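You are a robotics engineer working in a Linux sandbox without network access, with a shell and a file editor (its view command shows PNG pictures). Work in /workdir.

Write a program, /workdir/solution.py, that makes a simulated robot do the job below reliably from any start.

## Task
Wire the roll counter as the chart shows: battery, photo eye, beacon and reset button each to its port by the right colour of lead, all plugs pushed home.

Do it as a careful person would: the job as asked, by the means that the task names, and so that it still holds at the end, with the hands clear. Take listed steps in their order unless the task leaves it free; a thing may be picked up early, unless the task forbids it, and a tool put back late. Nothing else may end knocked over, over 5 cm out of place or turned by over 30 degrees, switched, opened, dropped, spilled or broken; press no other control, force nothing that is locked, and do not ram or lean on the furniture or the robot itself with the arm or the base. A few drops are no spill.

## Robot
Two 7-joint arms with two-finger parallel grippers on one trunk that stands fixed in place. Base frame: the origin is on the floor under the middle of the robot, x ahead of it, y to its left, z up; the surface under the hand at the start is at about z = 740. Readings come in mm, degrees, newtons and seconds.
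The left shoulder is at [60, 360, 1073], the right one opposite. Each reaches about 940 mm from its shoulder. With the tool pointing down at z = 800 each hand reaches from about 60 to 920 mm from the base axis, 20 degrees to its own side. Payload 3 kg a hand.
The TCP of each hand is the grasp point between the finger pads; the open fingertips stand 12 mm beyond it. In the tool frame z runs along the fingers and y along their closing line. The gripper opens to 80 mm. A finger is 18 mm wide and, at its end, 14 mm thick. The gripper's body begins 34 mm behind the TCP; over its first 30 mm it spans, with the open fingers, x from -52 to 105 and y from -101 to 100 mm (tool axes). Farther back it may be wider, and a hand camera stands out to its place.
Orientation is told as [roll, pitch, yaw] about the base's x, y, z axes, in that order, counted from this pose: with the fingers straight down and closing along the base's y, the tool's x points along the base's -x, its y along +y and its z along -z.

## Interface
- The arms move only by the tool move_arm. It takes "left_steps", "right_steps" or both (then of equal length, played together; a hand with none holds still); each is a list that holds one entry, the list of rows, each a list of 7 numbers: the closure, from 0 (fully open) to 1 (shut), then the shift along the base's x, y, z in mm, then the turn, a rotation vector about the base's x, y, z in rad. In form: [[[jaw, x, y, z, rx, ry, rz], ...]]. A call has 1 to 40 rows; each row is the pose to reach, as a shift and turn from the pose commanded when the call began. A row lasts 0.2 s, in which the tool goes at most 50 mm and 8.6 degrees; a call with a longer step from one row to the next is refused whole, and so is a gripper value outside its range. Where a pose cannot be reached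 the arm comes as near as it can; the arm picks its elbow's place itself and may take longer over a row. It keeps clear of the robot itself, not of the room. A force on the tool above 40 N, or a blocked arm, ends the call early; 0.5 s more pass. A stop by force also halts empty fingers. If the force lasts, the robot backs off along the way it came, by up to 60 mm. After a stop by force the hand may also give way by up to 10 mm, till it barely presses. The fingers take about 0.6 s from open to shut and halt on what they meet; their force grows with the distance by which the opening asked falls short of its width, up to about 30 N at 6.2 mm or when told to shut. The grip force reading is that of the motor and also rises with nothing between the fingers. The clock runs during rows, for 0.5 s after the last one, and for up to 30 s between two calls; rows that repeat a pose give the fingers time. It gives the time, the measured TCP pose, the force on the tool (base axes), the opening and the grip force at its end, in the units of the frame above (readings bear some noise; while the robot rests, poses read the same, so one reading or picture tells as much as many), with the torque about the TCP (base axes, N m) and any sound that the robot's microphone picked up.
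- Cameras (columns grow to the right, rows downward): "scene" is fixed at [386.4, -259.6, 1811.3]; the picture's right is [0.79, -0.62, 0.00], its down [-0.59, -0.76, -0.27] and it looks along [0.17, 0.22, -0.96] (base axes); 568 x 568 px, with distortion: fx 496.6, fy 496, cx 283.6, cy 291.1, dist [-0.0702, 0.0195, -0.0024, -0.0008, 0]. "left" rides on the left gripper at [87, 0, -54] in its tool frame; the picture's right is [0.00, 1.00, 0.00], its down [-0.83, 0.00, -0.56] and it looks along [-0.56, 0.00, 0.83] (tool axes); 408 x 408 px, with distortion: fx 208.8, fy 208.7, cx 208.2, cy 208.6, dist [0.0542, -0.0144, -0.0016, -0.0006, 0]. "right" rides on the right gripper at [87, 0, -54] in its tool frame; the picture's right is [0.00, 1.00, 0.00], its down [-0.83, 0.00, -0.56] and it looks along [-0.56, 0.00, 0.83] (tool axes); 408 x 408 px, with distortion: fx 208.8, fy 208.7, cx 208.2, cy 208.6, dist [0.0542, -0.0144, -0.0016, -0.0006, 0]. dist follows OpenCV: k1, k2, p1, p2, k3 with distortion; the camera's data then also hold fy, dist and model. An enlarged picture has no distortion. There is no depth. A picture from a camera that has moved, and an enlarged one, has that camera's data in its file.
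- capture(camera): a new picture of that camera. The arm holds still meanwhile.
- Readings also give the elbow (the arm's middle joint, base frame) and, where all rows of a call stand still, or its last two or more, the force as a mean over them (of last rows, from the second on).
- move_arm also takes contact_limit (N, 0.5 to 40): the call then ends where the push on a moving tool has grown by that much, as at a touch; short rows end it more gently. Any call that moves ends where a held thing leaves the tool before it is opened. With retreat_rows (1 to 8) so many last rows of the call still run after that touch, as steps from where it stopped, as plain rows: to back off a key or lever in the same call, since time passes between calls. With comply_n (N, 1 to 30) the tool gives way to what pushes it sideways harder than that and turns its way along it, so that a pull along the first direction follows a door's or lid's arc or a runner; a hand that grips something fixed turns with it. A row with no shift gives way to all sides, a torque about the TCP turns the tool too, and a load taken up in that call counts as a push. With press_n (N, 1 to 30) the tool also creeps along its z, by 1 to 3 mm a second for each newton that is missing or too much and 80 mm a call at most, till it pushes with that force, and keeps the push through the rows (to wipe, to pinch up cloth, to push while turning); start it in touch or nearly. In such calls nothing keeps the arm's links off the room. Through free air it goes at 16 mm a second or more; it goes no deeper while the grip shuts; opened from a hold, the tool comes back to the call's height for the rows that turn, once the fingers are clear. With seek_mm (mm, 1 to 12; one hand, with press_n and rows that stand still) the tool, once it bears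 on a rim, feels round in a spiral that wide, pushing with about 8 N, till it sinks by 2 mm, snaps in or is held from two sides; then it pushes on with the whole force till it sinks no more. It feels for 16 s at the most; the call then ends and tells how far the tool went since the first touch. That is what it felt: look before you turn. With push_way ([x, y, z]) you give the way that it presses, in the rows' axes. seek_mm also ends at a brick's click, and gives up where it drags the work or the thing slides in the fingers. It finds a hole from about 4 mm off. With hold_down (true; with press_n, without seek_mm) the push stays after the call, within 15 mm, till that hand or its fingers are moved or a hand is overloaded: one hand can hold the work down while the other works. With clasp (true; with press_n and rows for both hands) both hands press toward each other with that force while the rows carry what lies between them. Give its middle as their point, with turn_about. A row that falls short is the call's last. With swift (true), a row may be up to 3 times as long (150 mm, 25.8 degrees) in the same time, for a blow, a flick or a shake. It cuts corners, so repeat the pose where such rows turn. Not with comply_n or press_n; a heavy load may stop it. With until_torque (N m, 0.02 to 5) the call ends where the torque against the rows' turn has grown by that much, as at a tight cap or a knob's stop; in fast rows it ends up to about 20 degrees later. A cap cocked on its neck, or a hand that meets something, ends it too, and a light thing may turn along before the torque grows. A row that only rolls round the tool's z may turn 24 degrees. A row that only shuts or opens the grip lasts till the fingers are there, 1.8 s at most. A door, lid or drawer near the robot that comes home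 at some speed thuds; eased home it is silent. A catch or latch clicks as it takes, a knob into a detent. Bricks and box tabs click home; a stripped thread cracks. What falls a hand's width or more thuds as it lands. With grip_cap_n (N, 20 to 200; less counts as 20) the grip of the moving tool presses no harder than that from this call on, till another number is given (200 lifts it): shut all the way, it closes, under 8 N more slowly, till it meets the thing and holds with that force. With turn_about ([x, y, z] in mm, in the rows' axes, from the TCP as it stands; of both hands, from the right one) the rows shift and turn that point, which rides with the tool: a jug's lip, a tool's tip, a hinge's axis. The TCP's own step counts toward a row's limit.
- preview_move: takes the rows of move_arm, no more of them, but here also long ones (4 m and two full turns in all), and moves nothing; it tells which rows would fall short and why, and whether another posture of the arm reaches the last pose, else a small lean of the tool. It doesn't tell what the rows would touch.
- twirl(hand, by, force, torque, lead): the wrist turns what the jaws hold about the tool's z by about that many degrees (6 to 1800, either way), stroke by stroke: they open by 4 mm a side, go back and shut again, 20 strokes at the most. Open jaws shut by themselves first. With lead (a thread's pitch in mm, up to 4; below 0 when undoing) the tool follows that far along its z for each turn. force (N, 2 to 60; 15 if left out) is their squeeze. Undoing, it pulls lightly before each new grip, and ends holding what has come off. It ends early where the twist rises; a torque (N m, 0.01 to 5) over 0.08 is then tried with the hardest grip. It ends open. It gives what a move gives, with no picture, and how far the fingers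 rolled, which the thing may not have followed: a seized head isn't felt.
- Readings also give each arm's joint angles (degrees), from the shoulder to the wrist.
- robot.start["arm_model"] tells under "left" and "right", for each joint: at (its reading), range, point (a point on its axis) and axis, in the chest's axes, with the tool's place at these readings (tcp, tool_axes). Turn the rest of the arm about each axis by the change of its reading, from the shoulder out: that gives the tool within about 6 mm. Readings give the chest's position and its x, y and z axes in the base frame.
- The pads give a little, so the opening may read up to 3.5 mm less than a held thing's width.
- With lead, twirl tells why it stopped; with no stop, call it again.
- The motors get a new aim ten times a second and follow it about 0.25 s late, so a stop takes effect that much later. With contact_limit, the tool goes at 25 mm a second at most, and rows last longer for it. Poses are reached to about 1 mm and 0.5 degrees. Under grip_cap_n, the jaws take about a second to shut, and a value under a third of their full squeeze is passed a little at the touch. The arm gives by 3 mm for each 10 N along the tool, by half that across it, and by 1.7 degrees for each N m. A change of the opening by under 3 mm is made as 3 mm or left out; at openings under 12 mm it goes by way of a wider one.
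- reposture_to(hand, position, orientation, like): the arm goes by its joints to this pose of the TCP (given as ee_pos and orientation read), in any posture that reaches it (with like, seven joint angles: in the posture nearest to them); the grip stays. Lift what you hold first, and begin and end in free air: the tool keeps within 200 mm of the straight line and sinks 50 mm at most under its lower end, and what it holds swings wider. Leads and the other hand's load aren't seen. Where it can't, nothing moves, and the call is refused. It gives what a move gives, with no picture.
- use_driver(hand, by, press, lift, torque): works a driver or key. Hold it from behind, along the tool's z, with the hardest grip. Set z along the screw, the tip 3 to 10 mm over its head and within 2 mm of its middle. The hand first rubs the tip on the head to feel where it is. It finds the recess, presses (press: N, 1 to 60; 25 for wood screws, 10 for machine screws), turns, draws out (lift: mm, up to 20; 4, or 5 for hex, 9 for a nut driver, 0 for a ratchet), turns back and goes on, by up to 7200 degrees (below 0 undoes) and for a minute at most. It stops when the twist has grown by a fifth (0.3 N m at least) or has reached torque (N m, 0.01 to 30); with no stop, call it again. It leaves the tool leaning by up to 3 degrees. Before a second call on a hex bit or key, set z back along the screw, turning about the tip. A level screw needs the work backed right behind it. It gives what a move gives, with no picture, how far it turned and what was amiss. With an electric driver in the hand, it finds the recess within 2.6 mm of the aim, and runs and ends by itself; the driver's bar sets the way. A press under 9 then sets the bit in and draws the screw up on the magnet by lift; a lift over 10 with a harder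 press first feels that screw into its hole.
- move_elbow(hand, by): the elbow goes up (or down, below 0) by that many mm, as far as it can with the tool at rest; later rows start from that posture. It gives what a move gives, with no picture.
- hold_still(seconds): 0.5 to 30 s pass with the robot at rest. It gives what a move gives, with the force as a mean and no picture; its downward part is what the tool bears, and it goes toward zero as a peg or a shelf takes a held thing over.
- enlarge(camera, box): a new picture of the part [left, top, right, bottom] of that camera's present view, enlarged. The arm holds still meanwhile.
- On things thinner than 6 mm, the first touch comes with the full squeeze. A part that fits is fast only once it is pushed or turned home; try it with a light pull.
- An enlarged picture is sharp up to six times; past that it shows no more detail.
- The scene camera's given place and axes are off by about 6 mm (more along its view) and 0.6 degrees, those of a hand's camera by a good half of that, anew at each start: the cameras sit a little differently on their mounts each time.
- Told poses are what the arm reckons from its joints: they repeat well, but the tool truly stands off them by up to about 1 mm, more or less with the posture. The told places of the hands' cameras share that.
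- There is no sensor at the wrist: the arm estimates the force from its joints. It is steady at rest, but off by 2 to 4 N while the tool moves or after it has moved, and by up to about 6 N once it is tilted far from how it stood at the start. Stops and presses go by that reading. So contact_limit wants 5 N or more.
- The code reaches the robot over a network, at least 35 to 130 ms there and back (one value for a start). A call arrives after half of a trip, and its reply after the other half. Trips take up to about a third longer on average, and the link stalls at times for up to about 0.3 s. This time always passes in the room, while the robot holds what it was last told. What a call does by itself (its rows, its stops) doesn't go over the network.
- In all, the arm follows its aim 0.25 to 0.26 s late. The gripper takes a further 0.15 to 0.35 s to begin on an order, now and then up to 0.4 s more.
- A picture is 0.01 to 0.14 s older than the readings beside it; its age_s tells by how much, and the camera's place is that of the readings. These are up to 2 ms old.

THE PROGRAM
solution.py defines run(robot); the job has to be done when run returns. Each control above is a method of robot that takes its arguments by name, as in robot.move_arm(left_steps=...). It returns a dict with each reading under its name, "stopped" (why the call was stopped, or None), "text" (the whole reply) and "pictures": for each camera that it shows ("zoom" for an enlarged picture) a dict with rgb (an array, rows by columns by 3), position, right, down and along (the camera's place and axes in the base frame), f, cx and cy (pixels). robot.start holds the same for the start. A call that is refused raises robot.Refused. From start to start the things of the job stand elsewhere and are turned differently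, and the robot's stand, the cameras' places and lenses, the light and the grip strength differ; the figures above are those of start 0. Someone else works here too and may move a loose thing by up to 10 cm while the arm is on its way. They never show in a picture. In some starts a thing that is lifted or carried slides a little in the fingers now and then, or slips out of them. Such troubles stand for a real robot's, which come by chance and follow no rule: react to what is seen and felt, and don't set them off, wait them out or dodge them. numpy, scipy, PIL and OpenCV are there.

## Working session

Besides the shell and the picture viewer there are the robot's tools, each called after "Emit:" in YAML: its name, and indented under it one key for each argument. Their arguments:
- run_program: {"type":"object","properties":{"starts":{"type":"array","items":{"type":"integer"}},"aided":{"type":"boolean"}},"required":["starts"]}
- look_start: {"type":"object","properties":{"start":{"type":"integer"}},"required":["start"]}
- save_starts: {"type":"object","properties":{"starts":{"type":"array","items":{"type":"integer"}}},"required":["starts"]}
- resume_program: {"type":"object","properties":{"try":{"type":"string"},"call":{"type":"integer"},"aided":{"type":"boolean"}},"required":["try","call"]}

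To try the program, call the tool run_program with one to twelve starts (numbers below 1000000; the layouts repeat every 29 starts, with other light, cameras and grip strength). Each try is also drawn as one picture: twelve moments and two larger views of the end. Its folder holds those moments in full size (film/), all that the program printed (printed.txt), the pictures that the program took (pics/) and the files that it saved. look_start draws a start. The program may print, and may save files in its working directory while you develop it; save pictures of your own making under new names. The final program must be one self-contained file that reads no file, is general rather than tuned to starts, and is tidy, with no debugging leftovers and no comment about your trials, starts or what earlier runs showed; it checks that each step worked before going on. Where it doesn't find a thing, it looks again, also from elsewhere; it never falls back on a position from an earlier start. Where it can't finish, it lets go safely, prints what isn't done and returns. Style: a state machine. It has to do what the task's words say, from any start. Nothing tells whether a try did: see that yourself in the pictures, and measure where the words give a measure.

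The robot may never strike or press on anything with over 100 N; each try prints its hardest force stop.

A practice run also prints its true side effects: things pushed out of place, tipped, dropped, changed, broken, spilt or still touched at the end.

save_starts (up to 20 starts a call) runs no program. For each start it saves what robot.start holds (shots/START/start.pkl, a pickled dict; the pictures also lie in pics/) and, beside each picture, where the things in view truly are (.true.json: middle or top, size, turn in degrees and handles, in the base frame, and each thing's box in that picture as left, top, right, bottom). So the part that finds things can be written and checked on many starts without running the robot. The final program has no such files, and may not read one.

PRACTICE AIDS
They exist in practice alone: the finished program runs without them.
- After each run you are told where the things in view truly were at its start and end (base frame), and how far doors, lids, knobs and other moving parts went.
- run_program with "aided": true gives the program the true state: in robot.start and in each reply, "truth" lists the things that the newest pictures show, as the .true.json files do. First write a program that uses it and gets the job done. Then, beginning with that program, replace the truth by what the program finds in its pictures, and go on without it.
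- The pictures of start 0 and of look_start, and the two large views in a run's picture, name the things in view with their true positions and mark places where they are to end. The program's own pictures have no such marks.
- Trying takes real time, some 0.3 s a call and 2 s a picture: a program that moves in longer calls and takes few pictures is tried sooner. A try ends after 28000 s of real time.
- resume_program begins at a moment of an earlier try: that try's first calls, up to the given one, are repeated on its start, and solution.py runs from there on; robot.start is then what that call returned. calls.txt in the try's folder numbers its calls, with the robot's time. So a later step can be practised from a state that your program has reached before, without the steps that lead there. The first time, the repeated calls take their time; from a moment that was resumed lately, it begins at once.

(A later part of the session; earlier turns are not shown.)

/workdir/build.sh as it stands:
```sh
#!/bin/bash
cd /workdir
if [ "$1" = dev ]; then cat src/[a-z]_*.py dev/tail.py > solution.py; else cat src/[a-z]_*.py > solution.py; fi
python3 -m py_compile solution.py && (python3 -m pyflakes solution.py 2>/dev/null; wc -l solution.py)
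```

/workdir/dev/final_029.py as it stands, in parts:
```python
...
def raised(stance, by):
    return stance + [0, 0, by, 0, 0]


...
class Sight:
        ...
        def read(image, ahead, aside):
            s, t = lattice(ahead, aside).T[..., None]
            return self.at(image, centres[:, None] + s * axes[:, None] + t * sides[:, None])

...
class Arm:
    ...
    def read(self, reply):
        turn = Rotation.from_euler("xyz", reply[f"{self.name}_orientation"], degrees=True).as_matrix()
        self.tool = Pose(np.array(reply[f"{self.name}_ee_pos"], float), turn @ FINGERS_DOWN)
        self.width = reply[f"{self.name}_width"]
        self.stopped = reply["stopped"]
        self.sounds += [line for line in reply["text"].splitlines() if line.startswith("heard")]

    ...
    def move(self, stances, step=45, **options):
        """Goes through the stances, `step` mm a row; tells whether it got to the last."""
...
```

```bash
cd /workdir; sed -n 480,900p solution.py
```

```text
            if used[:14].sum() < 6 or used[14:].sum() < 3:
                return None
            share = np.clip((profile - outer[:, None]) / np.maximum(inner - outer, 0.4)[:, None], 0, 1).mean(1)
            edges = self.view.project(points + (2 * share[:, None] - 1) * reach * outwards)
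            ways = self.view.project(points + outwards) - self.view.project(points)
            x = optimize.least_squares(residuals, x, loss="soft_l1", f_scale=0.5, args=(edges, ways, used)).x
        return placed(x)

    def seated_gap(self, lead, socket):
        """How far the plug in a socket stands out from being home; None if there is no such plug."""
        axis = heading(0)
        home = np.array([-BODY_LENGTH, SOCKETS[socket], SOCKET_HEIGHT])
        side = unit(np.cross(axis, home - self.view.pose.p))
        step, length = 0.25, 32
        ahead, aside = np.arange(-lead.pin - 12, 14, step), np.arange(-11, 11, step)
        colour = self.at(self.colour_map(lead), home + ahead[:, None, None] * axis + aside[:, None] * side)
        body = ndimage.uniform_filter(colour, (length, int(12 / step)), mode="constant")
        edge = body[length:] - body[:-length]
        return -float(ahead[edge.max(1).argmax() + length // 2]) if edge.max() > 0.6 else None

    def behind(self, points, plug):
        """Which of the points are seen where a plug's body is."""
        rays = unit(points - self.view.pose.p)
        spine = plug.point(np.linspace(-12, 12, 7)) - self.view.pose.p
        return np.linalg.norm(np.cross(rays[:, None], spine), axis=2).min(1) < BODY_RADIUS + 3.5


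def arc_colours(view, centres, radius, half_angle):
    """The colours along the upper arcs of circles that face the camera."""
    angles = np.radians(np.linspace(-half_angle, half_angle, 15))
    spokes = np.c_[0 * angles, np.sin(angles), np.cos(angles)]
    return sample(blur(view.rgb, 1.2), view.project(centres[:, None] + radius * spokes))


def usual_plug(tcp):
    """A plug between the fingers as it was taken from the table."""
    return Plug(tcp + [GRIP_BEHIND - BODY_LENGTH / 2, 0, BODY_RADIUS - GRIP_HEIGHT], heading(0))


def screened(view, tcp, lead):
    """Whether another lead's cord stands between the camera and the plug in the fingers."""
    ridge = usual_plug(tcp).point(np.linspace(-0.5, 0.5, 20) * BODY_LENGTH) + np.outer(np.linspace(3, 11, 20), UP)
    colours = sample(blur(view.rgb, 1.2), view.project(ridge + lattice([0], [-3, 0, 3], [0])[:, None]))
    hue, saturation, value = cv2.split(cv2.cvtColor(colours, cv2.COLOR_RGB2HSV))
    foreign = (abs(wrap(hue - lead.hue)) > 30) & (saturation > 0.45) & (value > 0.15)
    return (foreign | (value < 0.03)).mean() > 0.25


def held_plug(view, tcp, lead):
    """The plug between the fingers, seen from behind against a plain face.

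    Its height and pitch follow from the arcs of its black boot and of its front rim. Where
    the rim is hidden, the plug points down somewhat more steeply than the line of sight.
    """
    pure = cv2.cvtColor(np.float32([[[lead.hue, 1, 1]]]), cv2.COLOR_HSV2RGB).ravel()
    usual = usual_plug(tcp).point(-BODY_LENGTH / 2)
    rears = usual + lattice([0], np.arange(-1.5, 1.6, 0.25), np.arange(-6, 8, 0.2))
    inside, outside = (arc_colours(view, rears, BOOT_RADIUS + by, 70) for by in (-0.7, 0.1))
    scores = (outside @ unit(pure - pure.mean()) - np.ptp(inside, axis=2)).mean(1)
    rear = rears[scores.argmax()] if scores.max() > 0.04 else usual

    ray = rear + BODY_RADIUS * UP - view.pose.p
    hidden = rear + BODY_LENGTH * ray / ray[0]
    noses = hidden + np.outer(np.arange(13, -1, -0.1), UP)
    noses = noses[view.inside(view.project(noses + (BODY_RADIUS + 0.8) * UP), 3)]
    inside, outside = (arc_colours(view, noses, BODY_RADIUS + by, 30) for by in (0, 0.8))
    steps = np.median((outside - inside) / ((outside + inside).max(2, keepdims=True) + 0.1), 1)
    contrast = np.linalg.norm(steps[10:] - steps[:-10], axis=1)
    noses = noses[10:]
    top = np.argmax(np.r_[contrast[:-1] > 0.035, True])
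    nose = noses[top + contrast[top:top + 8].argmax()]
    if nose[2] < hidden[2] + 0.3:
        nose = hidden - 1.3 * UP
    return Plug((rear + nose) / 2, unit((nose - rear) * [1, 0, 1]))


@dataclass(frozen=True)
class Lay:
    """How a lead lies: its loose plugs and points along its cord, and the outline of all other leads."""
    lead: Lead
    plugs: list
    cord: np.ndarray
    others: np.ndarray

    @property
    def huddled(self):
        """Whether its two plugs lie too close together for a finger to get between them."""
        return len(self.plugs) == 2 and np.linalg.norm(self.plugs[0].centre - self.plugs[1].centre) < 32

    def clutter(self, but=None):
        """Points, each as thick as a cord and as high as its z, that stand for all that lies about."""
        return np.concatenate([self.cord + CORD_RADIUS * UP, self.others,
                               *[plug_points(plug, self.lead) for plug in self.plugs if plug is not but]])


def plug_points(plug, lead):
    ahead, aside = np.r_[lattice(np.arange(-13, 14, 4), [-4.5, 4.5]), lattice(np.arange(-24, 16 + lead.pin, 4), [0])].T
    return plug.point(ahead) + np.outer(aside, np.cross(UP, plug.axis)) + BODY_RADIUS * UP


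def linked(points, reach=16):
    tree = spatial.cKDTree(points)
    return tree.sparse_distance_matrix(tree, reach).tocsr()


def without_specks(points):
    """Those points that are part of a long strand on the table."""
    if len(points) == 0:
        return points
    _, labels = sparse.csgraph.connected_components(linked(points))
    return points[np.bincount(labels, on_table(points, 5))[labels] >= 25]


def read_lay(sight, lead):
    plugs, cords = {}, {}
    for each in LEADS:
        cords[each] = without_specks(sight.cord_points(each))
        plugs[each] = sight.plugs(each) if len(cords[each]) else []
        for plug in plugs[each]:
            cords[each] = cords[each][~sight.behind(cords[each], plug)]
    others = [Lay(each, plugs[each], cords[each], np.zeros((0, 3))).clutter() for each in LEADS if each != lead]
    return Lay(lead, plugs[lead], cords[lead], np.concatenate(others))


# ---------------------------------------------------------------- an arm

class Arm:
    """One arm with its camera, moved by stances in the row's frame."""

    def __init__(self, robot, name):
        self.robot, self.name, self.side = robot, name, SIDE[name]
        self.frame, self.mount = row_frame(0, 0, 0), IDENTITY
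        self.opening = FULL_OPENING
        self.sounds = []
        self.read(robot.start)
        self.lens = View(robot.start["pictures"][name], self.tool)
        self.shoulder = np.array(robot.start["chest position"]) + SHOULDER * [1, self.side, 1]

    def read(self, reply):
        turn = Rotation.from_euler("xyz", reply[f"{self.name}_orientation"], degrees=True).as_matrix()
        self.tool = Pose(np.array(reply[f"{self.name}_ee_pos"], float), turn @ FINGERS_DOWN)
        self.width = reply[f"{self.name}_width"]
        self.stopped = reply["stopped"]
        self.sounds += [line for line in reply["text"].splitlines() if line.startswith("heard")]

    def heard(self, sound):
        """Whether there was such a sound since the last time that this was asked."""
        before = len(self.sounds)
        self.sounds = [line for line in self.sounds if sound not in line]
        return len(self.sounds) < before

    def holds(self, thickness):
        return max(thickness - 3.5, 1) < self.width < thickness + 1.5

    @property
    def stance(self):
        pose = self.frame.inverse() @ self.tool
        _, pitch, yaw = Rotation.from_matrix(pose.R @ FINGERS_DOWN).as_euler("xyz", degrees=True)
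        return stance_at(pose.p, -pitch, self.wrist_yaw(yaw))

    def wrist_yaw(self, yaw):
        """The same heading, counted within the turn that this wrist has."""
        middle = -60 * self.side
        return middle + wrap(yaw - middle)

    def spare_reach(self, stance):
        """Roughly how much nearer than the arm's limits a stance is."""
        wrist = (self.frame @ tool_pose(stance)).apply(WRIST)
        return min(ARM_LENGTH - np.linalg.norm(wrist - self.shoulder), 155 - abs(stance[4] + 60 * self.side))

    def rows(self, stances):
        poses = [self.frame @ tool_pose(stance) for stance in stances]
        return [[1 - self.opening / FULL_OPENING, *(pose.p - self.tool.p).tolist(),
                 *Rotation.from_matrix(pose.R @ self.tool.R.T).as_rotvec().tolist()] for pose in poses]

    def preview(self, stances):
        """What the robot says of going from here through these stances."""
        steps = steps_along([self.stance, *stances], 45)
        steps = [steps[round(i)] for i in np.linspace(0, len(steps) - 1, min(len(steps), 40))]
        return self.robot.preview_move(**{f"{self.name}_steps": [self.rows(steps)]})["text"]

    def reaches(self, stances):
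        return "fall short" not in self.preview(stances)

    def mirrored(self, stance):
        """A stance of the left hand, for this hand."""
        return np.array(stance, float) * [1, self.side, 1, 1, self.side]

    def play(self, rows, **options):
        self.read(self.robot.move_arm(**{f"{self.name}_steps": [rows]}, **options))

    def stay(self, rows, **options):
        self.play([[1 - self.opening / FULL_OPENING] + [0.0] * 6] * rows, **options)

    def move(self, stances, step=45, **options):
        """Goes through the stances, `step` mm a row; tells whether it got to the last."""
        steps = steps_along([self.stance, *stances], step)
        for first in range(0, len(steps), 40):
            self.play(self.rows(steps[first:first + 40]), **options)
            if self.stopped:
                return False
        return np.linalg.norm((self.stance - stances[-1])[:3]) < 4

    def untwist(self, goal):
        """Rises to the height of a stance and goes to it by the joints, into the arm's easy posture."""
        self.move([at_height(self.stance, goal[2])])
        pose = self.frame @ tool_pose(goal)
        angles = Rotation.from_matrix(pose.R @ FINGERS_DOWN).as_euler("xyz", degrees=True)
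        self.read(self.robot.reposture_to(hand=self.name, position=pose.p.tolist(), orientation=angles.tolist(),
                                          like=EASY_POSTURE))

    def way_to(self, goal, solids):
        """A way for the empty hand: straight if that is high and clear, else over the top."""
        here = self.stance
        if (min(here[2], goal[2]) > 90
                and clearance(steps_along([here, goal], 25), hand_shape(FULL_OPENING), solids) > 20):
            return [goal]
        return [at_height(here, max(here[2], SAFE_HEIGHT)), at_height(goal, max(goal[2], SAFE_HEIGHT)), goal]

    def set_jaws(self, opening):
        self.opening = opening
        self.stay(2)

    def pixels_of(self, points):
        """Where the hand's camera now sees these points."""
        return self.lens.project((self.tool.inverse() @ self.frame).apply(points), self.lens.pose @ self.mount)

    def picture(self):
        return self.robot.capture(camera=self.name)["pictures"][self.name]

    def look(self, at=None):
        """The camera's whole view, or the part of it around the points `at`, enlarged."""
        if at is None:
            return View(self.picture(), self.frame, self.mount)
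        size = np.array(self.lens.rgb.shape[1::-1])
        pixels = np.clip(self.pixels_of(at), 0, size)
        side = int(np.clip(np.ptp(pixels, axis=0).max(), size.min() / 6, size.min()))
        corner = np.clip((pixels.min(0) + pixels.max(0) - side) / 2, 0, size - side).astype(int)
        reply = self.robot.enlarge(camera=self.name, box=[*corner.tolist(), *(corner + side).tolist()])
        return View(reply["pictures"]["zoom"], self.frame, self.mount)


# ---------------------------------------------------------------- planning

@dataclass(frozen=True)
class Grasp:
    stance: np.ndarray
    opening: float
    cost: float
    thickness: float    # of what it takes


def tip_drop(tilt):
    """How far the lowest edge of the fingertips is below the TCP."""
    return FINGERTIP * np.cos(np.radians(tilt)) + FINGER_WIDTH / 2 * np.sin(np.radians(tilt))


def spare_room(stance, opening, solids):
    """The hand's least gap to the solids on its way down to a stance."""
    return clearance([raised(stance, by) for by in (0, 25, 60, 120)], hand_shape(opening), solids)


def finger_room(clutter, stance):
    """How far to either side the fingers can reach in a stance before they stand on some of the clutter."""
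    offsets = (clutter - stance[:3]) @ tool_pose(stance).R
    in_line = (abs(offsets[:, 0]) < FINGER_WIDTH / 2 + 4) & (offsets[:, 2] < FINGERTIP + 0.5)
    return abs(offsets[in_line, 1]).min(initial=99) - CORD_RADIUS


def grasps_at(arm, point, courses, skews, thickness, tip_height, tilts, clutter, solids, margin=6):
    """The ways to close the fingers round something that runs through `point` along one of the courses.

    The hand may stand askew to it, since the pads turn it straight as they close.
    """
    grasps = []
    for course, askew, tilt in lattice(courses, skews, tilts):
        stance = stance_at(point * [1, 1, 0] + (tip_height + tip_drop(tilt)) * UP, tilt, arm.wrist_yaw(course + askew))
        snug = thickness / np.cos(np.radians(askew)) + FINGER_WIDTH * np.tan(np.radians(abs(askew)))
        play = min(2 * (finger_room(clutter, stance) - FINGER_THICKNESS - 1) - snug, 18)
        if play >= margin and arm.spare_reach(stance) > 0:
            gap = spare_room(stance, snug + play, solids)
            if gap >= margin:
                cost = 0.5 * abs(askew) + 0.4 * tilt + 2 * max(15 - gap, 0) + 1.5 * (18 - play) + 0.1 * abs(stance[4])
                grasps.append(Grasp(stance, snug + play, cost, thickness))
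    return sorted(grasps, key=lambda grasp: grasp.cost)


def plug_grasps(arm, plug, lay, solids, margin):
    """The ways to take a plug as it is to be held for plugging in, best first."""
    point = plug.point(BODY_LENGTH / 2 - GRIP_BEHIND)
    if not on_table(point):
        return []
    clutter = lay.clutter(but=plug)
    clutter = clutter[np.linalg.norm((clutter - plug.point(-25))[:, :2], axis=1) > 9]
    return grasps_at(arm, point, [plug.yaw], SKEWS, 2 * BODY_RADIUS, TIP_HEIGHT, [GRIP_TILT], clutter, solids, margin)


def seating_stance(stance, plug, lead, socket):
    """Where the hand is when the plug that it holds is home, leaning so as to level it if there is room."""
    tip = tool_pose(stance).inverse().apply(plug.point(BODY_LENGTH / 2 + lead.pin)) * [1, 0, 1]
    for tilt in np.linspace(stance[3] - plug.pitch, stance[3], 6):
        offset = tool_pose(stance_at([0, 0, 0], tilt, 0)).apply(tip)
        home = stance_at([lead.pin, SOCKETS[socket], SOCKET_HEIGHT] - offset, tilt, 0)
        if clearance([home], HAND, BOXES) > 3:
            break
    return home


def carrying_way(start, goal, lead, solids):
    """A low way for a plug to the front of a socket, round the end of the row if need be."""
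    plug = tool_pose(stance_at([0, 0, 0], GRIP_TILT, 0)).inverse().apply(
        lattice([0, GRIP_BEHIND, GRIP_BEHIND + lead.pin], [-BODY_RADIUS, BODY_RADIUS], [-tip_drop(GRIP_TILT)]))
    shape = np.r_[hand_shape(2 * BODY_RADIUS), plug]
    last = at_height(goal, max(goal[2], CARRY_HEIGHT))
    ways = [[at_height(start, CARRY_HEIGHT), last, goal]]
    for height in (CARRY_HEIGHT, 115, SAFE_HEIGHT):
        for yaw, x in lattice([start[4] / 2, start[4], 0], [goal[0], -130]):
            ways.append([at_height(start, height), stance_at([x, start[1], height], GRIP_TILT, yaw), last, goal])
    needed = min(12, clearance([start, goal], shape, solids) - 1)
    return next((way for way in ways if clearance(steps_along(way, 15), shape, solids) > needed), ways[-1])


def hoisting_way(start, goal, side):
    """A way that lifts a lead by one plug till it hangs free, and lays it out beside the row."""
    landing = side * max(side * goal[1] + 260, 440)
    return [at_height(start, 120),
            stance_at([55, landing, HOIST_HEIGHT], GRIP_TILT, 0),
            stance_at([10, landing - side * 150, 300], GRIP_TILT, 0),
            stance_at([-65, goal[1], SAFE_HEIGHT], GRIP_TILT, 0),
            at_height(goal, CARRY_HEIGHT), goal]


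def cord_grasps(arm, lay, solids):
    """The ways to pinch a lead's cord where it lies by itself: the index of its point and a grasp, for each."""
    tree = spatial.cKDTree(lay.cord)
    rest = Lay(lay.lead, lay.plugs, lay.cord[:0], lay.others).clutter()
    for i in np.unique(np.round(lay.cord / 10), axis=0, return_index=True)[1]:
        near = lay.cord[tree.query_ball_point(lay.cord[i], 11)]
        if len(near) > 5 and on_table(lay.cord[i], 3):
            point = lay.cord[tree.query_ball_point(lay.cord[i], 4)].mean(0)
            course = yaw_of(np.linalg.svd(near - near.mean(0))[2][0])
            along, across = abs((lay.cord - point) @ np.c_[heading(course), heading(course + 90)]).T
            apart = lay.cord[(along > 30) | (across > 5 + along ** 2 / 50)] + CORD_RADIUS * UP
            for grasp in grasps_at(arm, point, [course, course + 180], (0, -20, 20, -40, 40), 2 * CORD_RADIUS,
                                   PINCH_TIP_HEIGHT, [0, 15, 30], np.r_[apart, rest], solids)[:2]:
                yield i, grasp


def pinches(arm, lay, plug, solids):
    """Where a lead can be held to shift `plug`: (cost, grasp, length of cord up to it), best first.

    The plug itself, the cord next to it and the bend between two loose plugs give the surest result.
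    """
    found = []
    for ahead in (-7, 0, 7) if on_table(plug.centre) else ():
        grasps = grasps_at(arm, plug.point(ahead), [plug.yaw, plug.yaw + 180], WIDE_SKEWS, 2 * BODY_RADIUS,
                           2 * CORD_RADIUS + 0.8, [0], lay.clutter(but=plug), solids)
        found += [(grasp.cost + abs(ahead), grasp, 0) for grasp in grasps[:2]]
    if len(lay.cord) == 0:
        return found
    ends = spatial.cKDTree(lay.cord).query([each.point(-BODY_LENGTH) for each in (plug, *lay.plugs)])[1]
    lengths = sparse.csgraph.dijkstra(linked(lay.cord), indices=ends)
    for i, grasp in cord_grasps(arm, lay, solids):
        length = CORD_LENGTH - lengths[1:, i].min() if np.isinf(lengths[0, i]) else lengths[0, i]
        doubt = 10 + 0.6 * max(length - 30, 0)
        if len(lay.plugs) == 2:
            doubt = min(doubt, 0.6 * abs(length - CORD_LENGTH / 2))
        if 10 < length < CORD_LENGTH - 80:
            found.append((grasp.cost + min(doubt, 70), grasp, length))
    return sorted(found, key=lambda pinch: pinch[0])


def towed(start, goal, trailer):
    """By how many degrees something at `trailer` swings round while its hitch goes straight to `goal`."""
    back, bar = (start - goal)[:2], (trailer - start)[:2]
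    angle = wrap(yaw_of(bar) - yaw_of(back))
    shrink = np.exp(-np.linalg.norm(back) / np.linalg.norm(bar))
    return 2 * np.degrees(np.arctan(np.tan(np.radians(angle) / 2) * shrink)) - angle


def moved(plug, start, goal, swing):
    turn = pose_from([0, 0, 0, 0, 0, swing])
    return Plug(goal + turn.apply(plug.centre - start), turn.apply(plug.axis))


def place_cost(arm, plug, clutter, anchor, solids):
    """How poor a place this would be for a plug that is to be picked up, allowing for its doubt.

    A lead that is plugged in at `anchor` stays on the table, but draws back a plug that is far from there.
    """
    point = plug.point(BODY_LENGTH / 2 - GRIP_BEHIND) * [1, 1, 0] + GRIP_HEIGHT * UP
    stances = [stance_at(point, GRIP_TILT, arm.wrist_yaw(plug.yaw + askew)) for askew in (-15, 15)]
    gap = max(clearance([stance], hand_shape(36), solids) for stance in stances)
    crowd = np.linalg.norm((clutter - point)[:, :2], axis=1).min(initial=99)
    border, stretch = (150, 0) if anchor is None else (70, np.linalg.norm(plug.centre - anchor))
    return (3 * max(35 - gap, 0) + 3 * max(30 - max(map(arm.spare_reach, stances)), 0) + 3.5 * max(42 - crowd, 0)
            + 1.5 * max(TABLE_FRONT + border - plug.centre[0], 0) + 3 * max(abs(plug.centre[1]) + 110 - TABLE_SIDE, 0)
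            + 0.3 * max(abs(plug.yaw) - 20, 0) + 1.5 * max(stretch - 255, 0))


def resting_stance(arm, clutter, anchor, solids):
    """Where to put down a plug that is in the hand."""
    places = lattice(np.arange(-120, 100, 30), arm.side * np.arange(20, 480, 40), [GRIP_HEIGHT])
    place = min(places, key=lambda place: place_cost(arm, Plug(place, heading(0)), clutter, anchor, solids)
                + 0.1 * np.linalg.norm(place - arm.stance[:3]))
    return stance_at(place, arm.stance[3], 0)


def carries(arm, start, plug, lay, anchor, solids):
    """Short moves of a plug that is held closely: (cost, goal, swing) for each."""
    far_cord = lay.cord[np.linalg.norm(lay.cord - plug.centre, axis=1) > 70]
    clutter = np.concatenate([far_cord, Lay(lay.lead, lay.plugs, far_cord[:0], lay.others).clutter(but=plug)])
    front = lay.cord[:, 0].min(initial=0)
    for dx, dy, swing in lattice(np.arange(-125, 76, 25), np.arange(-125, 126, 25), [-20, 0, 20]):
        if 20 < np.hypot(dx, dy) < 140:
            goal = start + [dx, dy, 0]
            overhang = max(TABLE_FRONT - front - dx, 0) if dx < 0 else 0
            after = moved(plug, start, goal, swing)
            crossed = sum(other.beside(plug.centre) * other.beside(after.centre) < 0
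                          for other in lay.plugs if other is not plug)
            yield (0.3 * np.hypot(dx, dy) + 0.4 * abs(swing) + 0.7 * overhang + 50 * crossed
```

```bash
cd /workdir; sed -n 900,1357p solution.py
```

```text
            yield (0.3 * np.hypot(dx, dy) + 0.4 * abs(swing) + 0.7 * overhang + 50 * crossed
                   + place_cost(arm, after, clutter, anchor, solids)), goal, swing


def tows(arm, start, plug, lay, anchor, solids):
    """Straight tows of a lead with its plugs trailing: (cost, goal, swing) for each."""
    middle = np.mean([each.centre for each in lay.plugs], 0)
    others = spatial.cKDTree(np.r_[lay.others[:, :2], [[9e3, 0]]])
    for goal in lattice(np.arange(TABLE_FRONT + 12, 101, 30), arm.side * np.arange(20, 581, 35), [0]):
        angle = abs(wrap(yaw_of(middle - start) - yaw_of(start - goal)))
        if angle > 100 or np.linalg.norm(goal - start) < 40:
            continue
        hitches = np.linspace(start, goal, 7)[1:]
        trail = np.array([moved(each, start, hitch, towed(start, hitch, middle)).centre
                          for hitch in hitches for each in lay.plugs])
        swing = towed(start, goal, middle)
        yield (0.1 * np.linalg.norm(goal - start) + 0.4 * max(angle - 45, 0) + 4 * (gaps(trail, solids) < 5).sum()
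               + 5 * (others.query(trail[:, :2])[0] < 15).sum() + 80 * lay.huddled
               + place_cost(arm, moved(plug, start, goal, swing), lay.others, anchor, solids)), goal, swing


def plan_shift(arm, lay, plug, anchor, spent, solids):
    """Where to pinch a lead and how to move it, so that `plug` comes to lie in the open.

    `anchor` is where its cord leaves the other plug if that is in already; places in `spent`
    have been tried in vain. Returns the grasp and the way from it, or None.
    """
    plans, tried = [], []
    for cost, grasp, length in pinches(arm, lay, plug, solids):
        start = grasp.stance[:3] * [1, 1, 0]
        if any(np.linalg.norm(grasp.stance - other) < 40 for other in tried):
            continue
        tried.append(grasp.stance)
        cost += 60 * sum(np.linalg.norm(start - other) < 25 for other in spent)
        for more, goal, swing in (carries if length < 70 else tows)(arm, start, plug, lay, anchor, solids):
            end = stance_at(goal + grasp.stance[2] * UP, grasp.stance[3], grasp.stance[4] + swing)
            if (on_table(goal, 10) and arm.spare_reach(end) > 0
                    and (anchor is None or np.linalg.norm(goal - anchor) < CORD_LENGTH - length - 20)):
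                plans.append((cost + more, grasp, end))
        if len(tried) == 8:
            break
    for _, grasp, end in sorted(plans, key=lambda plan: plan[0])[:100]:
        for lift in (18, 45, 75):
            way = [raised(grasp.stance, lift), raised(end, lift), end]
            if clearance(steps_along(way, 15), hand_shape(grasp.opening), solids) > 5:
                if arm.reaches(arm.way_to(grasp.stance, solids) + way):
                    return grasp, way
                break
    return None


def plan_hang(arm, lay, solids):
    """Where to pinch a tangled lead, and a way that lets it hang out and lays it down with its plugs ahead.

    It is held a little off its middle, so that the plugs come to lie one behind the other.
    """
    if len(lay.cord) == 0:
        return None
    ends = np.mean([plug.centre for plug in lay.plugs] or lay.cord, 0)
    aside = min(arm.side * np.arange(385, 521, 35),
                key=lambda y: place_cost(arm, Plug(np.array([30, y, 0]), heading(0)), lay.others, None, solids))
    grasps = [grasp for _, grasp in cord_grasps(arm, lay, solids)]
    grasps.sort(key=lambda grasp: grasp.cost + abs(np.linalg.norm(grasp.stance[:3] - ends) - 140))
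    for grasp in grasps[:20]:
        _, _, height, tilt, yaw = grasp.stance
        end = stance_at([TABLE_FRONT + 35, aside, height], tilt, yaw - yaw_of(ends - grasp.stance[:3]))
        way = [raised(grasp.stance, SAFE_HEIGHT), end + [185, 0, 290, 0, 0], raised(end, 25), end]
        if arm.spare_reach(end) > 0 and arm.reaches(arm.way_to(grasp.stance, solids) + way):
            return grasp, way
    return None


# ---------------------------------------------------------------- the job

# Stances for the left hand to look from; the right hand's are their mirror images.
SOCKET_VIEWS = ([-90, 190, 170, -5, 20], [-80, 160, 100, 25, 0], [-70, 170, 110, 20, -35])
LEAD_VIEWS = ([-110, 330, 250, 0, 0], [50, 400, 230, 5, 0], [-130, 120, 250, 0, 0], [110, 380, 200, 10, -40])
REST = [-150, 430, 280, 0, 0]
ASIDE = ([440, 380, 340, 0, -25], [480, 240, 340, 10, 0], [400, 470, 340, 10, -10])     # while the row is unknown
LEVEL = 3.5                 # a plug in the hand that is pitched by less counts as level
BACKDROPS = (10, -10)       # how far beside its socket a plug in the hand is looked at
WIRING = [(lead, socket) for lead in LEADS for socket in (lead.device, lead.port)]


def around(point, reach):
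    return point + lattice([-reach, reach], [-reach, reach], [0])


class Job:
    """The state machine: each state is a method that acts, checks, and returns the next state."""

    def __init__(self, robot):
        self.robot = robot
        self.arms = {name: Arm(robot, name) for name in SIDE}
        self.views = [View(picture) for picture in robot.start["pictures"].values()]
        self.searches = 0
        self.rough = None                           # the row's first estimate
        self.plugged = set()                        # sockets that have been given their plug
        self.checked = set()                        # those found to hold it since the last work
        self.firm = set()                           # those pushed home with no plug heard to pop since
        self.doubted = set()                        # those to be looked at before the work goes on
        self.given_up = set()                       # those whose plug would not go home
        self.tries = dict.fromkeys(LEADS, 0)
        self.lead = self.arm = self.socket = None   # what is being worked on
        self.shifts = 0                             # of the lead, for this socket
        self.spent = []                             # places where its lead has been held before
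        self.lay = self.plug = self.grasp = None
        self.home = None                            # the hand's stance with its plug home
        self.gap = None                             # by how much a plug stands out of its socket
        self.pushes = 0                             # with the plug that is in the hand

    def run(self):
        state = self.locate_row
        while state:
            try:
                state = state()
            except self.robot.Refused as refusal:
                print(f"A move was refused: {refusal}")
                state = {self.give_up: self.finish, self.finish: self.report}.get(state, self.give_up)

    # -- helpers

    @property
    def solids(self):
        return solids_with(self.plugged)

    @property
    def first_socket(self):
        """The socket that holds the lead's other plug, if one does."""
        return next(iter(self.plugged & {self.lead.device, self.lead.port}), None)

    @property
    def anchor(self):
        """Where the cord leaves that plug."""
        return self.first_socket and np.array([-BODY_LENGTH - BOOT_LENGTH, SOCKETS[self.first_socket], SOCKET_HEIGHT])

    def porch(self, aside=BACKDROPS[0]):
        """Where a plug is held up for a look: before its socket, and a little aside for a plain backdrop."""
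        point = [-GRIP_BEHIND - self.lead.pin - 14, SOCKETS[self.socket] + aside * self.arm.side, SOCKET_HEIGHT + 4]
        return stance_at(point, GRIP_TILT, 0)

    def travel(self, arm, goal):
        return arm.move(arm.way_to(goal, self.solids))

    def go_to_view(self, arm, view):
        """Takes the empty hand to a view; a wrist that has turned over on earlier moves is untwisted first."""
        arm.opening = FULL_OPENING
        if "another posture" in arm.preview(arm.way_to(arm.mirrored(view), self.solids)):
            arm.untwist(arm.mirrored(REST))
        self.travel(arm, arm.mirrored(view))
        arm.stay(1)

    def turn_to(self, lead, socket):
        if self.arm and self.arm.name != lead.hand:
            self.go_to_view(self.arm, REST)
        if socket != self.socket:
            self.shifts, self.spent = 0, []
        self.lead, self.socket, self.arm = lead, socket, self.arms[lead.hand]

    def read_lay(self, at=None):
        return read_lay(Sight(self.arm.look(at), self.solids), self.lead)

    def look_closer(self, lay, loose):
        close = self.read_lay(np.concatenate([around(point, 75) for point in lay.cord]))
        return Lay(self.lead, close.plugs[:loose], close.cord, np.r_[close.others, lay.others])

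    def best_grasp(self, plug, lay, margin=6):
        """The best way to take a plug for plugging in, unless that has failed there twice."""
        if sum(np.linalg.norm(plug.centre - place) < 20 for place in self.spent) >= 2:
            return None
        return next((grasp for grasp in plug_grasps(self.arm, plug, lay, self.solids, margin)[:3]
                     if self.arm.reaches(self.arm.way_to(grasp.stance, self.solids))), None)

    def take(self, grasp):
        """Comes down on something, the last bit by feel, and tells whether the fingers then hold it."""
        arm = self.arm
        arm.opening = grasp.opening
        self.spent.append(grasp.stance[:3] * [1, 1, 0])
        if self.travel(arm, raised(grasp.stance, 20)):
            if not arm.move([grasp.stance], contact_limit=8):
                arm.move([raised(arm.stance, 1)])
            if arm.stance[2] < grasp.stance[2] + 2.5:
                arm.set_jaws(0)
                if arm.stopped:
                    arm.move([raised(arm.stance, 1)])
                    arm.set_jaws(0)
                if arm.holds(grasp.thickness):
                    return True
        self.let_go(grasp.opening)
        return False

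    def take_seated(self, socket, gap=0.0):
        stance = stance_at([-GRIP_BEHIND - gap, SOCKETS[socket], SOCKET_HEIGHT + GRIP_HEIGHT - BODY_RADIUS], GRIP_TILT, 0)
        return self.take(Grasp(stance, 26, 0, 2 * BODY_RADIUS))

    def set_down(self, way, opening):
        """Takes what is held along a way and lets it go at the end, or where it snags."""
        if self.arm.move([*way[:-1], raised(way[-1], 15)], step=20, contact_limit=15):
            self.arm.move([raised(way[-1], 1.5)], contact_limit=8)
        self.let_go(opening)

    def move_lead(self, grasp, way):
        if self.take(grasp):
            self.set_down(way, grasp.opening)

    def let_go(self, opening=26):
        if self.arm.opening < opening:
            self.arm.set_jaws(opening)
        self.arm.move([at_height(self.arm.stance, max(self.arm.stance[2], SAFE_HEIGHT))])

    def leave_seated(self):
        self.arm.set_jaws(24)
        self.arm.move([self.arm.stance + [-12, 0, 12, 0, 0]])
        self.let_go(24)

    def push_home(self, force, depth, **options):
        """Presses the plug in hand into its socket, long enough to go `depth`; tells whether it snapped in."""
        self.arm.stay(7 + int(depth / 3), press_n=force, push_way=self.arm.frame.R[:, 0].tolist(), **options)
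        return self.arm.heard("snap")

    def press_seated(self, gap):
        """Takes hold of the plug that stands out of the socket by `gap` and pushes it; tells whether one was there."""
        if not self.take_seated(self.socket, gap):
            return False
        self.push_home(30, gap)
        self.leave_seated()
        self.firm.add(self.socket)
        return True

    def seated_gap(self):
        """How far the plug in the socket stands out, seen from along the row; None if none is seen."""
        arm, y = self.arm, SOCKETS[self.socket]
        for aside, height in ((15, 150), (70, 190)):
            self.go_to_view(arm, [-33, max(arm.side * y + aside, aside + 45), height, 0, -90])
            view = arm.look(around(np.array([-BODY_LENGTH - 10, y, SOCKET_HEIGHT]), 45))
            gap = Sight(view, BOXES).seated_gap(self.lead, self.socket)
            if gap is not None:
                return gap
        return None

    # -- states

    def locate_row(self):
        self.rough, patches = guess_row(self.views)
        if patches < len(LANDMARKS):
            return self.look_again
        for arm in self.arms.values():
            arm.frame = row_frame(*self.rough)
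            self.go_to_view(arm, REST)
        return self.calibrate_hands

    def look_again(self):
        if self.searches == len(ASIDE):
            print("The row of boxes was not found.")
            return self.finish
        for arm in self.arms.values():
            arm.frame = row_frame(0, 0, 0)
            arm.move([arm.mirrored(ASIDE[self.searches])])
        self.views = [View(self.robot.capture(camera=name)["pictures"][name]) for name in ("scene", *SIDE)]
        self.searches += 1
        return self.locate_row

    def calibrate_hands(self):
        hands = []
        for arm in self.arms.values():
            views = []
            for view in SOCKET_VIEWS:
                self.go_to_view(arm, raised(np.array(view), 10 * self.searches))
                views.append(View(arm.picture()))
            self.go_to_view(arm, REST)
            hands.append(match_sockets(views, self.rough))
            if hands[-1] is None:
                return self.look_again
        row, mounts = calibrate(hands, np.r_[self.rough, TABLE_HEIGHT])
        for arm, mount in zip(self.arms.values(), mounts):
            arm.frame, arm.mount = row_frame(*row), mount
        return self.choose_socket

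    def choose_socket(self):
        if self.arm and self.arm.heard("pop"):
            self.doubted, self.firm, self.checked = set(self.plugged), set(), set()
        waiting = [(lead, socket) for lead, socket in WIRING
                   if socket not in self.plugged and self.tries[lead] < TRIES_PER_LEAD]
        for lead, socket in WIRING:
            if socket in (self.doubted if waiting else self.plugged - self.checked - self.given_up):
                self.turn_to(lead, socket)
                return self.check_plug
        if not waiting:
            return self.finish
        self.turn_to(*waiting[0])
        self.tries[self.lead] += 1
        self.checked.clear()
        return self.survey

    def survey(self):
        loose = 1 if self.first_socket else 2
        lays = []
        for view in LEAD_VIEWS:
            self.go_to_view(self.arm, view)
            whole = self.read_lay()
            lays.append(whole if len(whole.cord) == 0 else self.look_closer(whole, loose))
            if len(lays[-1].plugs) == loose:
                break
        self.lay = max(lays, key=lambda lay: (len(lay.plugs), len(lay.cord)))
        self.lay.plugs.sort(key=lambda plug: -self.arm.side * plug.beside(self.lay.cord).sum())
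        for self.plug in self.lay.plugs[:1 if len(self.spent) < 2 else 2]:
            self.grasp = self.best_grasp(self.plug, self.lay)
            if self.grasp:
                return self.pick
        return self.shift_lead if self.shifts < 2 else self.lay_out_afresh

    def shift_lead(self):
        self.shifts += 1
        for self.plug in self.lay.plugs:
            self.grasp = self.best_grasp(self.plug, self.lay)
            if self.grasp:
                return self.pick
            plan = plan_shift(self.arm, self.lay, self.plug, self.anchor, self.spent, self.solids)
            if plan:
                self.move_lead(*plan)
                return self.choose_socket
        return self.lay_out_afresh

    def lay_out_afresh(self):
        self.shifts = 0
        if self.first_socket:
            return self.unplug
        plan = plan_hang(self.arm, self.lay, self.solids)
        if plan:
            self.move_lead(*plan)
        return self.choose_socket

    def unplug(self):
        socket = self.first_socket
        if self.take_seated(socket):
            self.arm.move([self.arm.stance - [self.lead.pin + 16, 0, 0, 0, 0]], step=4)
            if self.arm.holds(2 * BODY_RADIUS) and not self.arm.stopped:
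                self.arm.heard("pop")
                self.plugged.remove(socket)
                self.turn_to(self.lead, self.lead.device)
                return self.carry
            self.let_go()
        self.doubted.add(socket)
        return self.choose_socket

    def pick(self):
        self.travel(self.arm, raised(self.grasp.stance, 120))
        lay = self.read_lay(around(self.plug.centre, 55))
        near = [plug for plug in lay.plugs if np.linalg.norm(plug.centre - self.plug.centre) < 13]
        grasp = near and self.best_grasp(near[0], lay, margin=3)
        if not grasp:
            self.spent += [self.plug.centre] * (2 if near else 1)
            return self.choose_socket
        return self.carry if self.take(grasp) else self.choose_socket

    def carry(self):
        arm = self.arm
        if self.first_socket:
            arrived = arm.move(carrying_way(arm.stance, self.porch(), self.lead, self.solids), step=25)
        else:
            way = hoisting_way(arm.stance, self.porch(), arm.side)
            arrived = arm.move(way[:2], step=25) and arm.move(way[2:], step=25)
        self.pushes = 0
        return self.aim if arrived else self.put_down

    def aim(self):
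        """Looks how the plug sits in the fingers; twice if a cord is in the way or a mark may pass for its rim."""
        arm, sightings = self.arm, []
        for aside in BACKDROPS:
            arm.move([self.porch(aside)] * 2)
            if not arm.holds(2 * BODY_RADIUS):
                return self.put_down
            tcp = arm.stance[:3]
            view = arm.look(around(tcp + [5, 0, -4], 1))
            if not screened(view, tcp, self.lead):
                plug = held_plug(view, tcp, self.lead)
                sightings.append((plug, arm.stance))
                if abs(plug.pitch) < LEVEL and not self.pushes:
                    break
        plug, stance = min(sightings, key=lambda sighting: abs(sighting[0].pitch), default=(usual_plug(tcp), arm.stance))
        if plug.pitch > 13:
            return self.put_down
        self.home = seating_stance(stance, plug, self.lead, self.socket)
        return self.insert

    def insert(self):
        arm, depth = self.arm, self.lead.pin + 6
        arm.move([self.home - [depth, 0, 0, 0, 0]], step=5)
        if not arm.holds(2 * BODY_RADIUS):
            return self.put_down
        snapped = self.push_home(24, 0, seek_mm=5) if self.pushes else self.push_home(24, depth)
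        reached = self.home[0] - self.lead.pin + 3
        while reached + 1 < arm.stance[0] < self.home[0] + (-1 if snapped else 3):
            reached = arm.stance[0]
            snapped |= self.push_home(30, max(self.home[0] - reached, 0))
        if snapped or arm.stance[0] > self.home[0] - 1:
            self.leave_seated()
            self.plugged.add(self.socket)
            (self.firm if snapped else self.doubted).add(self.socket)
            return self.choose_socket
        self.pushes += 1
        arm.move([np.r_[self.porch()[0], arm.stance[1:]]], step=8)
        return self.aim if self.pushes < 3 else self.put_down

    def put_down(self):
        self.arm.stay(2)
        if self.arm.width < CORD_RADIUS:
            self.let_go()
        else:
            rest = resting_stance(self.arm, self.lay.others, self.anchor, self.solids)
            self.set_down(carrying_way(rest, self.arm.stance, self.lead, self.solids)[-2::-1] + [rest], 26)
        return self.choose_socket

    def check_plug(self):
        self.doubted.discard(self.socket)
        self.gap = self.seated_gap()
        if self.gap is None:
            return self.feel_for_plug
        if self.gap < (3.5 if self.socket in self.firm else 0.3):
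            self.checked.add(self.socket)
        elif self.tries[self.lead] < TRIES_PER_LEAD:
            return self.press_again
        else:
            self.given_up.add(self.socket)
        return self.choose_socket

    def feel_for_plug(self):
        """A plug that is not seen in its socket counts as gone only if the fingers find none there."""
        if self.press_seated(0):
            self.checked.add(self.socket)
        else:
            self.plugged.remove(self.socket)
        return self.choose_socket

    def press_again(self):
        self.tries[self.lead] += 1
        self.press_seated(self.gap)
        return self.check_plug

    def give_up(self):
        if self.arm and self.arm.opening == 0:
            self.put_down()
        return self.finish

    def finish(self):
        if self.arm:
            self.go_to_view(self.arm, REST)
        return self.report

    def report(self):
        for lead, socket in WIRING:
            if socket not in self.checked:
                print(f"Not done: the {lead.colour} lead was not found to be home in the {socket} socket.")
        return None


def run(robot):
    Job(robot).run()
```

```bash
cd /workdir; ls runs | tail -20; ls dev; for r in 030_start711590 030_start9510; do echo == $r; ls runs/$r; grep -n -i -B4 -A3 "stop" runs/$r/calls.txt | cut -c1-220 | head -40; done; head -5 runs/030_start9510/calls.txt
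```

```text
029_start225936
029_start232729
029_start414574
029_start45656
029_start544107
029_start544498
029_start910678
029_start978289
030_start187441
030_start346325
030_start363312
030_start565773
030_start63934
030_start711590
030_start783343
030_start806637
030_start878271
030_start9510
031_start711590
032_start9510
aims.pkl
base.py
cal.pkl
cam.py
cand_026.py
ends.py
final_018.py
final_029.py
first.py
hand.py
inhand.py
lg.sh
lib.py
mkaims.py
mont.py
pv.py
pv2.py
rect.py
row0.py
rows.pkl
shifts.py
src_013
src_015
src_022
st.sh
t1.py
t10.py
t11.py
t12.py
t13.py
t14.py
t15.py
t16.py
t17.py
t2.py
t20.py
t21.pkl
t21.py
t22.py
t23.py
t24.py
t25.py
t26.py
t27.pkl
t27.py
t28.py
t29.py
t3.py
t30.py
t31.py
t32.py
t33.py
t4.py
t5.py
t6.py
t7.py
t8.py
t9.py
tail.py
tail_drop.py
tail_look.py
== 030_start711590
calls.txt
film
film.png
pics
printed.txt
solution.py
== 030_start9510
calls.txt
film
film.png
pics
printed.txt
solution.py
1 0.2 s preview_move
2 2.0 s move_arm
3 2.7 s move_arm
4 2.8 s preview_move
5 5.5 s move_arm
```

```bash
cd /workdir; for r in 031_start711590 032_start9510; do echo == $r; ls runs/$r; cat runs/$r/solution.py | tail -30; cat runs/$r/printed.txt | cut -c1-300 | head -30; tail -5 runs/$r/calls.txt; done
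```

```text
== 031_start711590
calls.txt
film
film.png
pics
printed.txt
solution.py
def run(robot):
    s = robot.start
    print(s["stopped"], s["left_ee_pos"], s["left_orientation"], s["left_contact_force"], s["left_width"], s["left_elbow"])
    print([(t["name"], t["centre"], t["yaw"]) for t in s.get("truth", []) if t["name"] == "red plug"])
    r = robot.capture(camera="left")
stopped in row 1 (left hand): the force on the tool passed its limit at 40 N (the readings are from after the stop); the commanded pose is now the measured one [606.5, 491.4, 752.5] [0.1, 0.0, 44.6] [0.0, 0.1, 2.1] 21.1 [283.9, 487.9, 1274.3]
[('red plug', [650.0, 537.0, 748.0], -44.0), ('red plug', [695.0, 325.0, 780.0], -90.0)]
62 66.6 s enlarge
63 69.8 s preview_move
64 72.6 s move_arm
65 74.3 s move_arm
66 74.4 s capture
== 032_start9510
calls.txt
film
film.png
pics
printed.txt
solution.py
def run(robot):
    s = robot.start
    print(s["stopped"], s["left_ee_pos"], s["left_orientation"], s["left_contact_force"], s["left_width"], s["left_elbow"])
    print([(t["name"], t["centre"], t["yaw"]) for t in s.get("truth", []) if t["name"] == "red plug"])
    r = robot.capture(camera="left")
stopped in row 1 (left hand): the force on the tool passed its limit at 40 N (the readings are from after the stop); the commanded pose is now the measured one [627.6, 286.1, 752.5] [0.0, -0.3, 37.1] [-0.2, 0.6, -0.8] 23.4 [317.1, 381.0, 1273.1]
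[('red plug', [664.0, 318.0, 753.0], -50.0), ('red plug', [695.0, 125.0, 780.0], -90.0)]
63 63.5 s enlarge
64 66.0 s preview_move
65 68.4 s move_arm
66 70.1 s move_arm
67 70.2 s capture
```

```bash
cd /workdir
cat > solution.py <<'EOF'
def run(robot):
    s = robot.start
    jaw = 1 - s["left_width"] / 80
    print("start", s["left_ee_pos"], s["left_contact_force"], s["left_width"])
    r = robot.move_arm(left_steps=[[[jaw, 0, 0, -16, 0, 0, 0]]], contact_limit=8)
    print(r["stopped"], r["left_ee_pos"], r["left_contact_force"], r["time"])
    r = robot.move_arm(left_steps=[[[jaw, 0, 0, -0.5 * k, 0, 0, 0] for k in range(1, 9)]], contact_limit=8)
    print(r["stopped"], r["left_ee_pos"], r["left_contact_force"], r["time"])
    r = robot.move_arm(left_steps=[[[jaw, 0, 0, -0.5 * k, 0, 0, 0] for k in range(1, 5)]], contact_limit=8)
    print(r["stopped"], r["left_ee_pos"], r["left_contact_force"], r["time"])
EOF
```

```text
(no output)
```

Emit:
resume_program:
  try: "030_start711590"
  call: 64

```text
start 711590: the program ran to its end; ended at 77 s after 3 calls; force stops 0; side effects: none; picture: runs/033_start711590/film.png
truly, at the start (base frame, mm): blue lead middle [797.0, -304.0, 743.0]; blue plug middle [907.0, -260.0, 747.0], turned -79.0 degrees; blue plug middle [915.0, -303.0, 747.0], turned -79.0 degrees; red lead middle [744.0, 446.0, 743.0]; red plug middle [855.0, 478.0, 747.0], turned -84.0 degrees; red plug middle [860.0, 435.0, 747.0], turned -84.0 degrees; green lead middle [601.0, -238.0, 743.0]; green plug middle [722.0, -202.0, 747.0], turned -84.0 degrees; green plug middle [727.0, -246.0, 747.0], turned -84.0 degrees; yellow lead middle [579.0, 551.0, 743.0]; yellow plug middle [697.0, 562.0, 747.0], turned -95.0 degrees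; yellow plug middle [693.0, 518.0, 747.0], turned -95.0 degrees
truly, at the end (base frame, mm): blue lead middle [797.0, -304.0, 743.0]; blue plug middle [907.0, -260.0, 747.0], turned -79.0 degrees; blue plug middle [915.0, -303.0, 747.0], turned -79.0 degrees; red lead middle [576.0, 401.0, 751.0]; red plug middle [650.0, 537.0, 748.0], turned -45.0 degrees; red plug middle [695.0, 325.0, 780.0], turned -90.0 degrees; green lead middle [601.0, -238.0, 743.0]; green plug middle [722.0, -202.0, 747.0], turned -84.0 degrees; green plug middle [727.0, -246.0, 747.0], turned -84.0 degrees; yellow lead middle [576.0, 550.0, 743.0]; yellow plug middle [691.0, 571.0, 747.0], turned -92.0 degrees; yellow plug middle [692.0, 518.0, 747.0], turned -94.0 degrees
start [607.1, 490.9, 774.0] [1.1, -1.0, -0.5] 21.4
None [607.6, 490.8, 757.1] [0.4, -1.0, 1.0] 73.8
None [607.1, 490.9, 752.8] [1.6, -0.1, -0.3] 76.0
None [607.2, 491.0, 752.7] [-0.2, -0.3, 1.9] 77.4
```

Emit:
resume_program:
  try: "030_start9510"
  call: 65

```text
start 9510: the program ran to its end; ended at 73 s after 3 calls; force stops 0; side effects: none; picture: runs/034_start9510/film.png
truly, at the start (base frame, mm): blue lead middle [744.0, -500.0, 743.0]; blue plug middle [861.0, -501.0, 747.0], turned -100.0 degrees; blue plug middle [855.0, -543.0, 747.0], turned -102.0 degrees; red lead middle [562.0, 275.0, 743.0]; red plug middle [667.0, 231.0, 747.0], turned -121.0 degrees; red plug middle [648.0, 194.0, 747.0], turned -125.0 degrees; green lead middle [714.0, -401.0, 743.0]; green plug middle [848.0, -414.0, 747.0], turned -100.0 degrees; green plug middle [819.0, -445.0, 747.0], turned -100.0 degrees; yellow lead middle [606.0, 343.0, 743.0]; yellow plug middle [725.0, 332.0, 747.0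], turned -103.0 degrees; yellow plug middle [712.0, 299.0, 747.0], turned -105.0 degrees
truly, at the end (base frame, mm): blue lead middle [744.0, -500.0, 743.0]; blue plug middle [861.0, -501.0, 747.0], turned -100.0 degrees; blue plug middle [855.0, -543.0, 747.0], turned -102.0 degrees; red lead middle [579.0, 196.0, 751.0]; red plug middle [664.0, 318.0, 753.0], turned -50.0 degrees; red plug middle [695.0, 125.0, 780.0], turned -90.0 degrees; green lead middle [714.0, -401.0, 743.0]; green plug middle [848.0, -414.0, 747.0], turned -100.0 degrees; green plug middle [819.0, -445.0, 747.0], turned -100.0 degrees; yellow lead middle [606.0, 345.0, 743.0]; yellow plug middle [724.0, 331.0, 747.0], turned -101.0 degrees; yellow plug middle [713.0, 309.0, 747.0], turned -100.0 degrees
start [627.4, 285.5, 774.0] [-1.1, 0.3, 1.0] 23.4
None [627.8, 285.2, 757.6] [-0.3, 0.6, -0.2] 69.6
None [627.7, 285.2, 753.9] [-0.8, -0.6, 0.0] 71.8
None [627.6, 285.4, 752.4] [-0.6, -0.8, 1.5] 73.1
```

```bash
cd /workdir; ls src; cp -r src dev/src_029
python3 - <<'EOF'
import glob
for f in glob.glob('src/*.py'):
    s = open(f).read()
    old = """            if not arm.move([grasp.stance], contact_limit=8):
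                arm.move([raised(arm.stance, 1)])
"""
    new = """            if not (arm.move([raised(grasp.stance, 4)], contact_limit=8)
                    and arm.move([grasp.stance], step=0.5, contact_limit=8)):
                arm.move([raised(arm.stance, 1)])
"""
    if old in s:
        s = s.replace(old, new).replace("Comes down on something, the last bit by feel, and", "Comes down on something, the last bit slowly and by feel, and")
        open(f, 'w').write(s)
        print("edited", f)
EOF
./build.sh; diff solution.py dev/final_029.py; python3 -m py_compile solution.py; cp solution.py dev/final_035.py; md5sum solution.py; awk 'length>122' solution.py | head
```

```text
a_head.py
b_row.py
c_room.py
d_leads.py
e_arm.py
f_plan.py
g_job.py
edited src/g_job.py
1358 solution.py
1074c1074
<         """Comes down on something, the last bit slowly and by feel, and tells whether the fingers then hold it."""
---
>         """Comes down on something, the last bit by feel, and tells whether the fingers then hold it."""
1079,1080c1079
<             if not (arm.move([raised(grasp.stance, 4)], contact_limit=8)
<                     and arm.move([grasp.stance], step=0.5, contact_limit=8)):
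---
>             if not arm.move([grasp.stance], contact_limit=8):
a4203bb20e0f6186c73653c894683f93  solution.py
```

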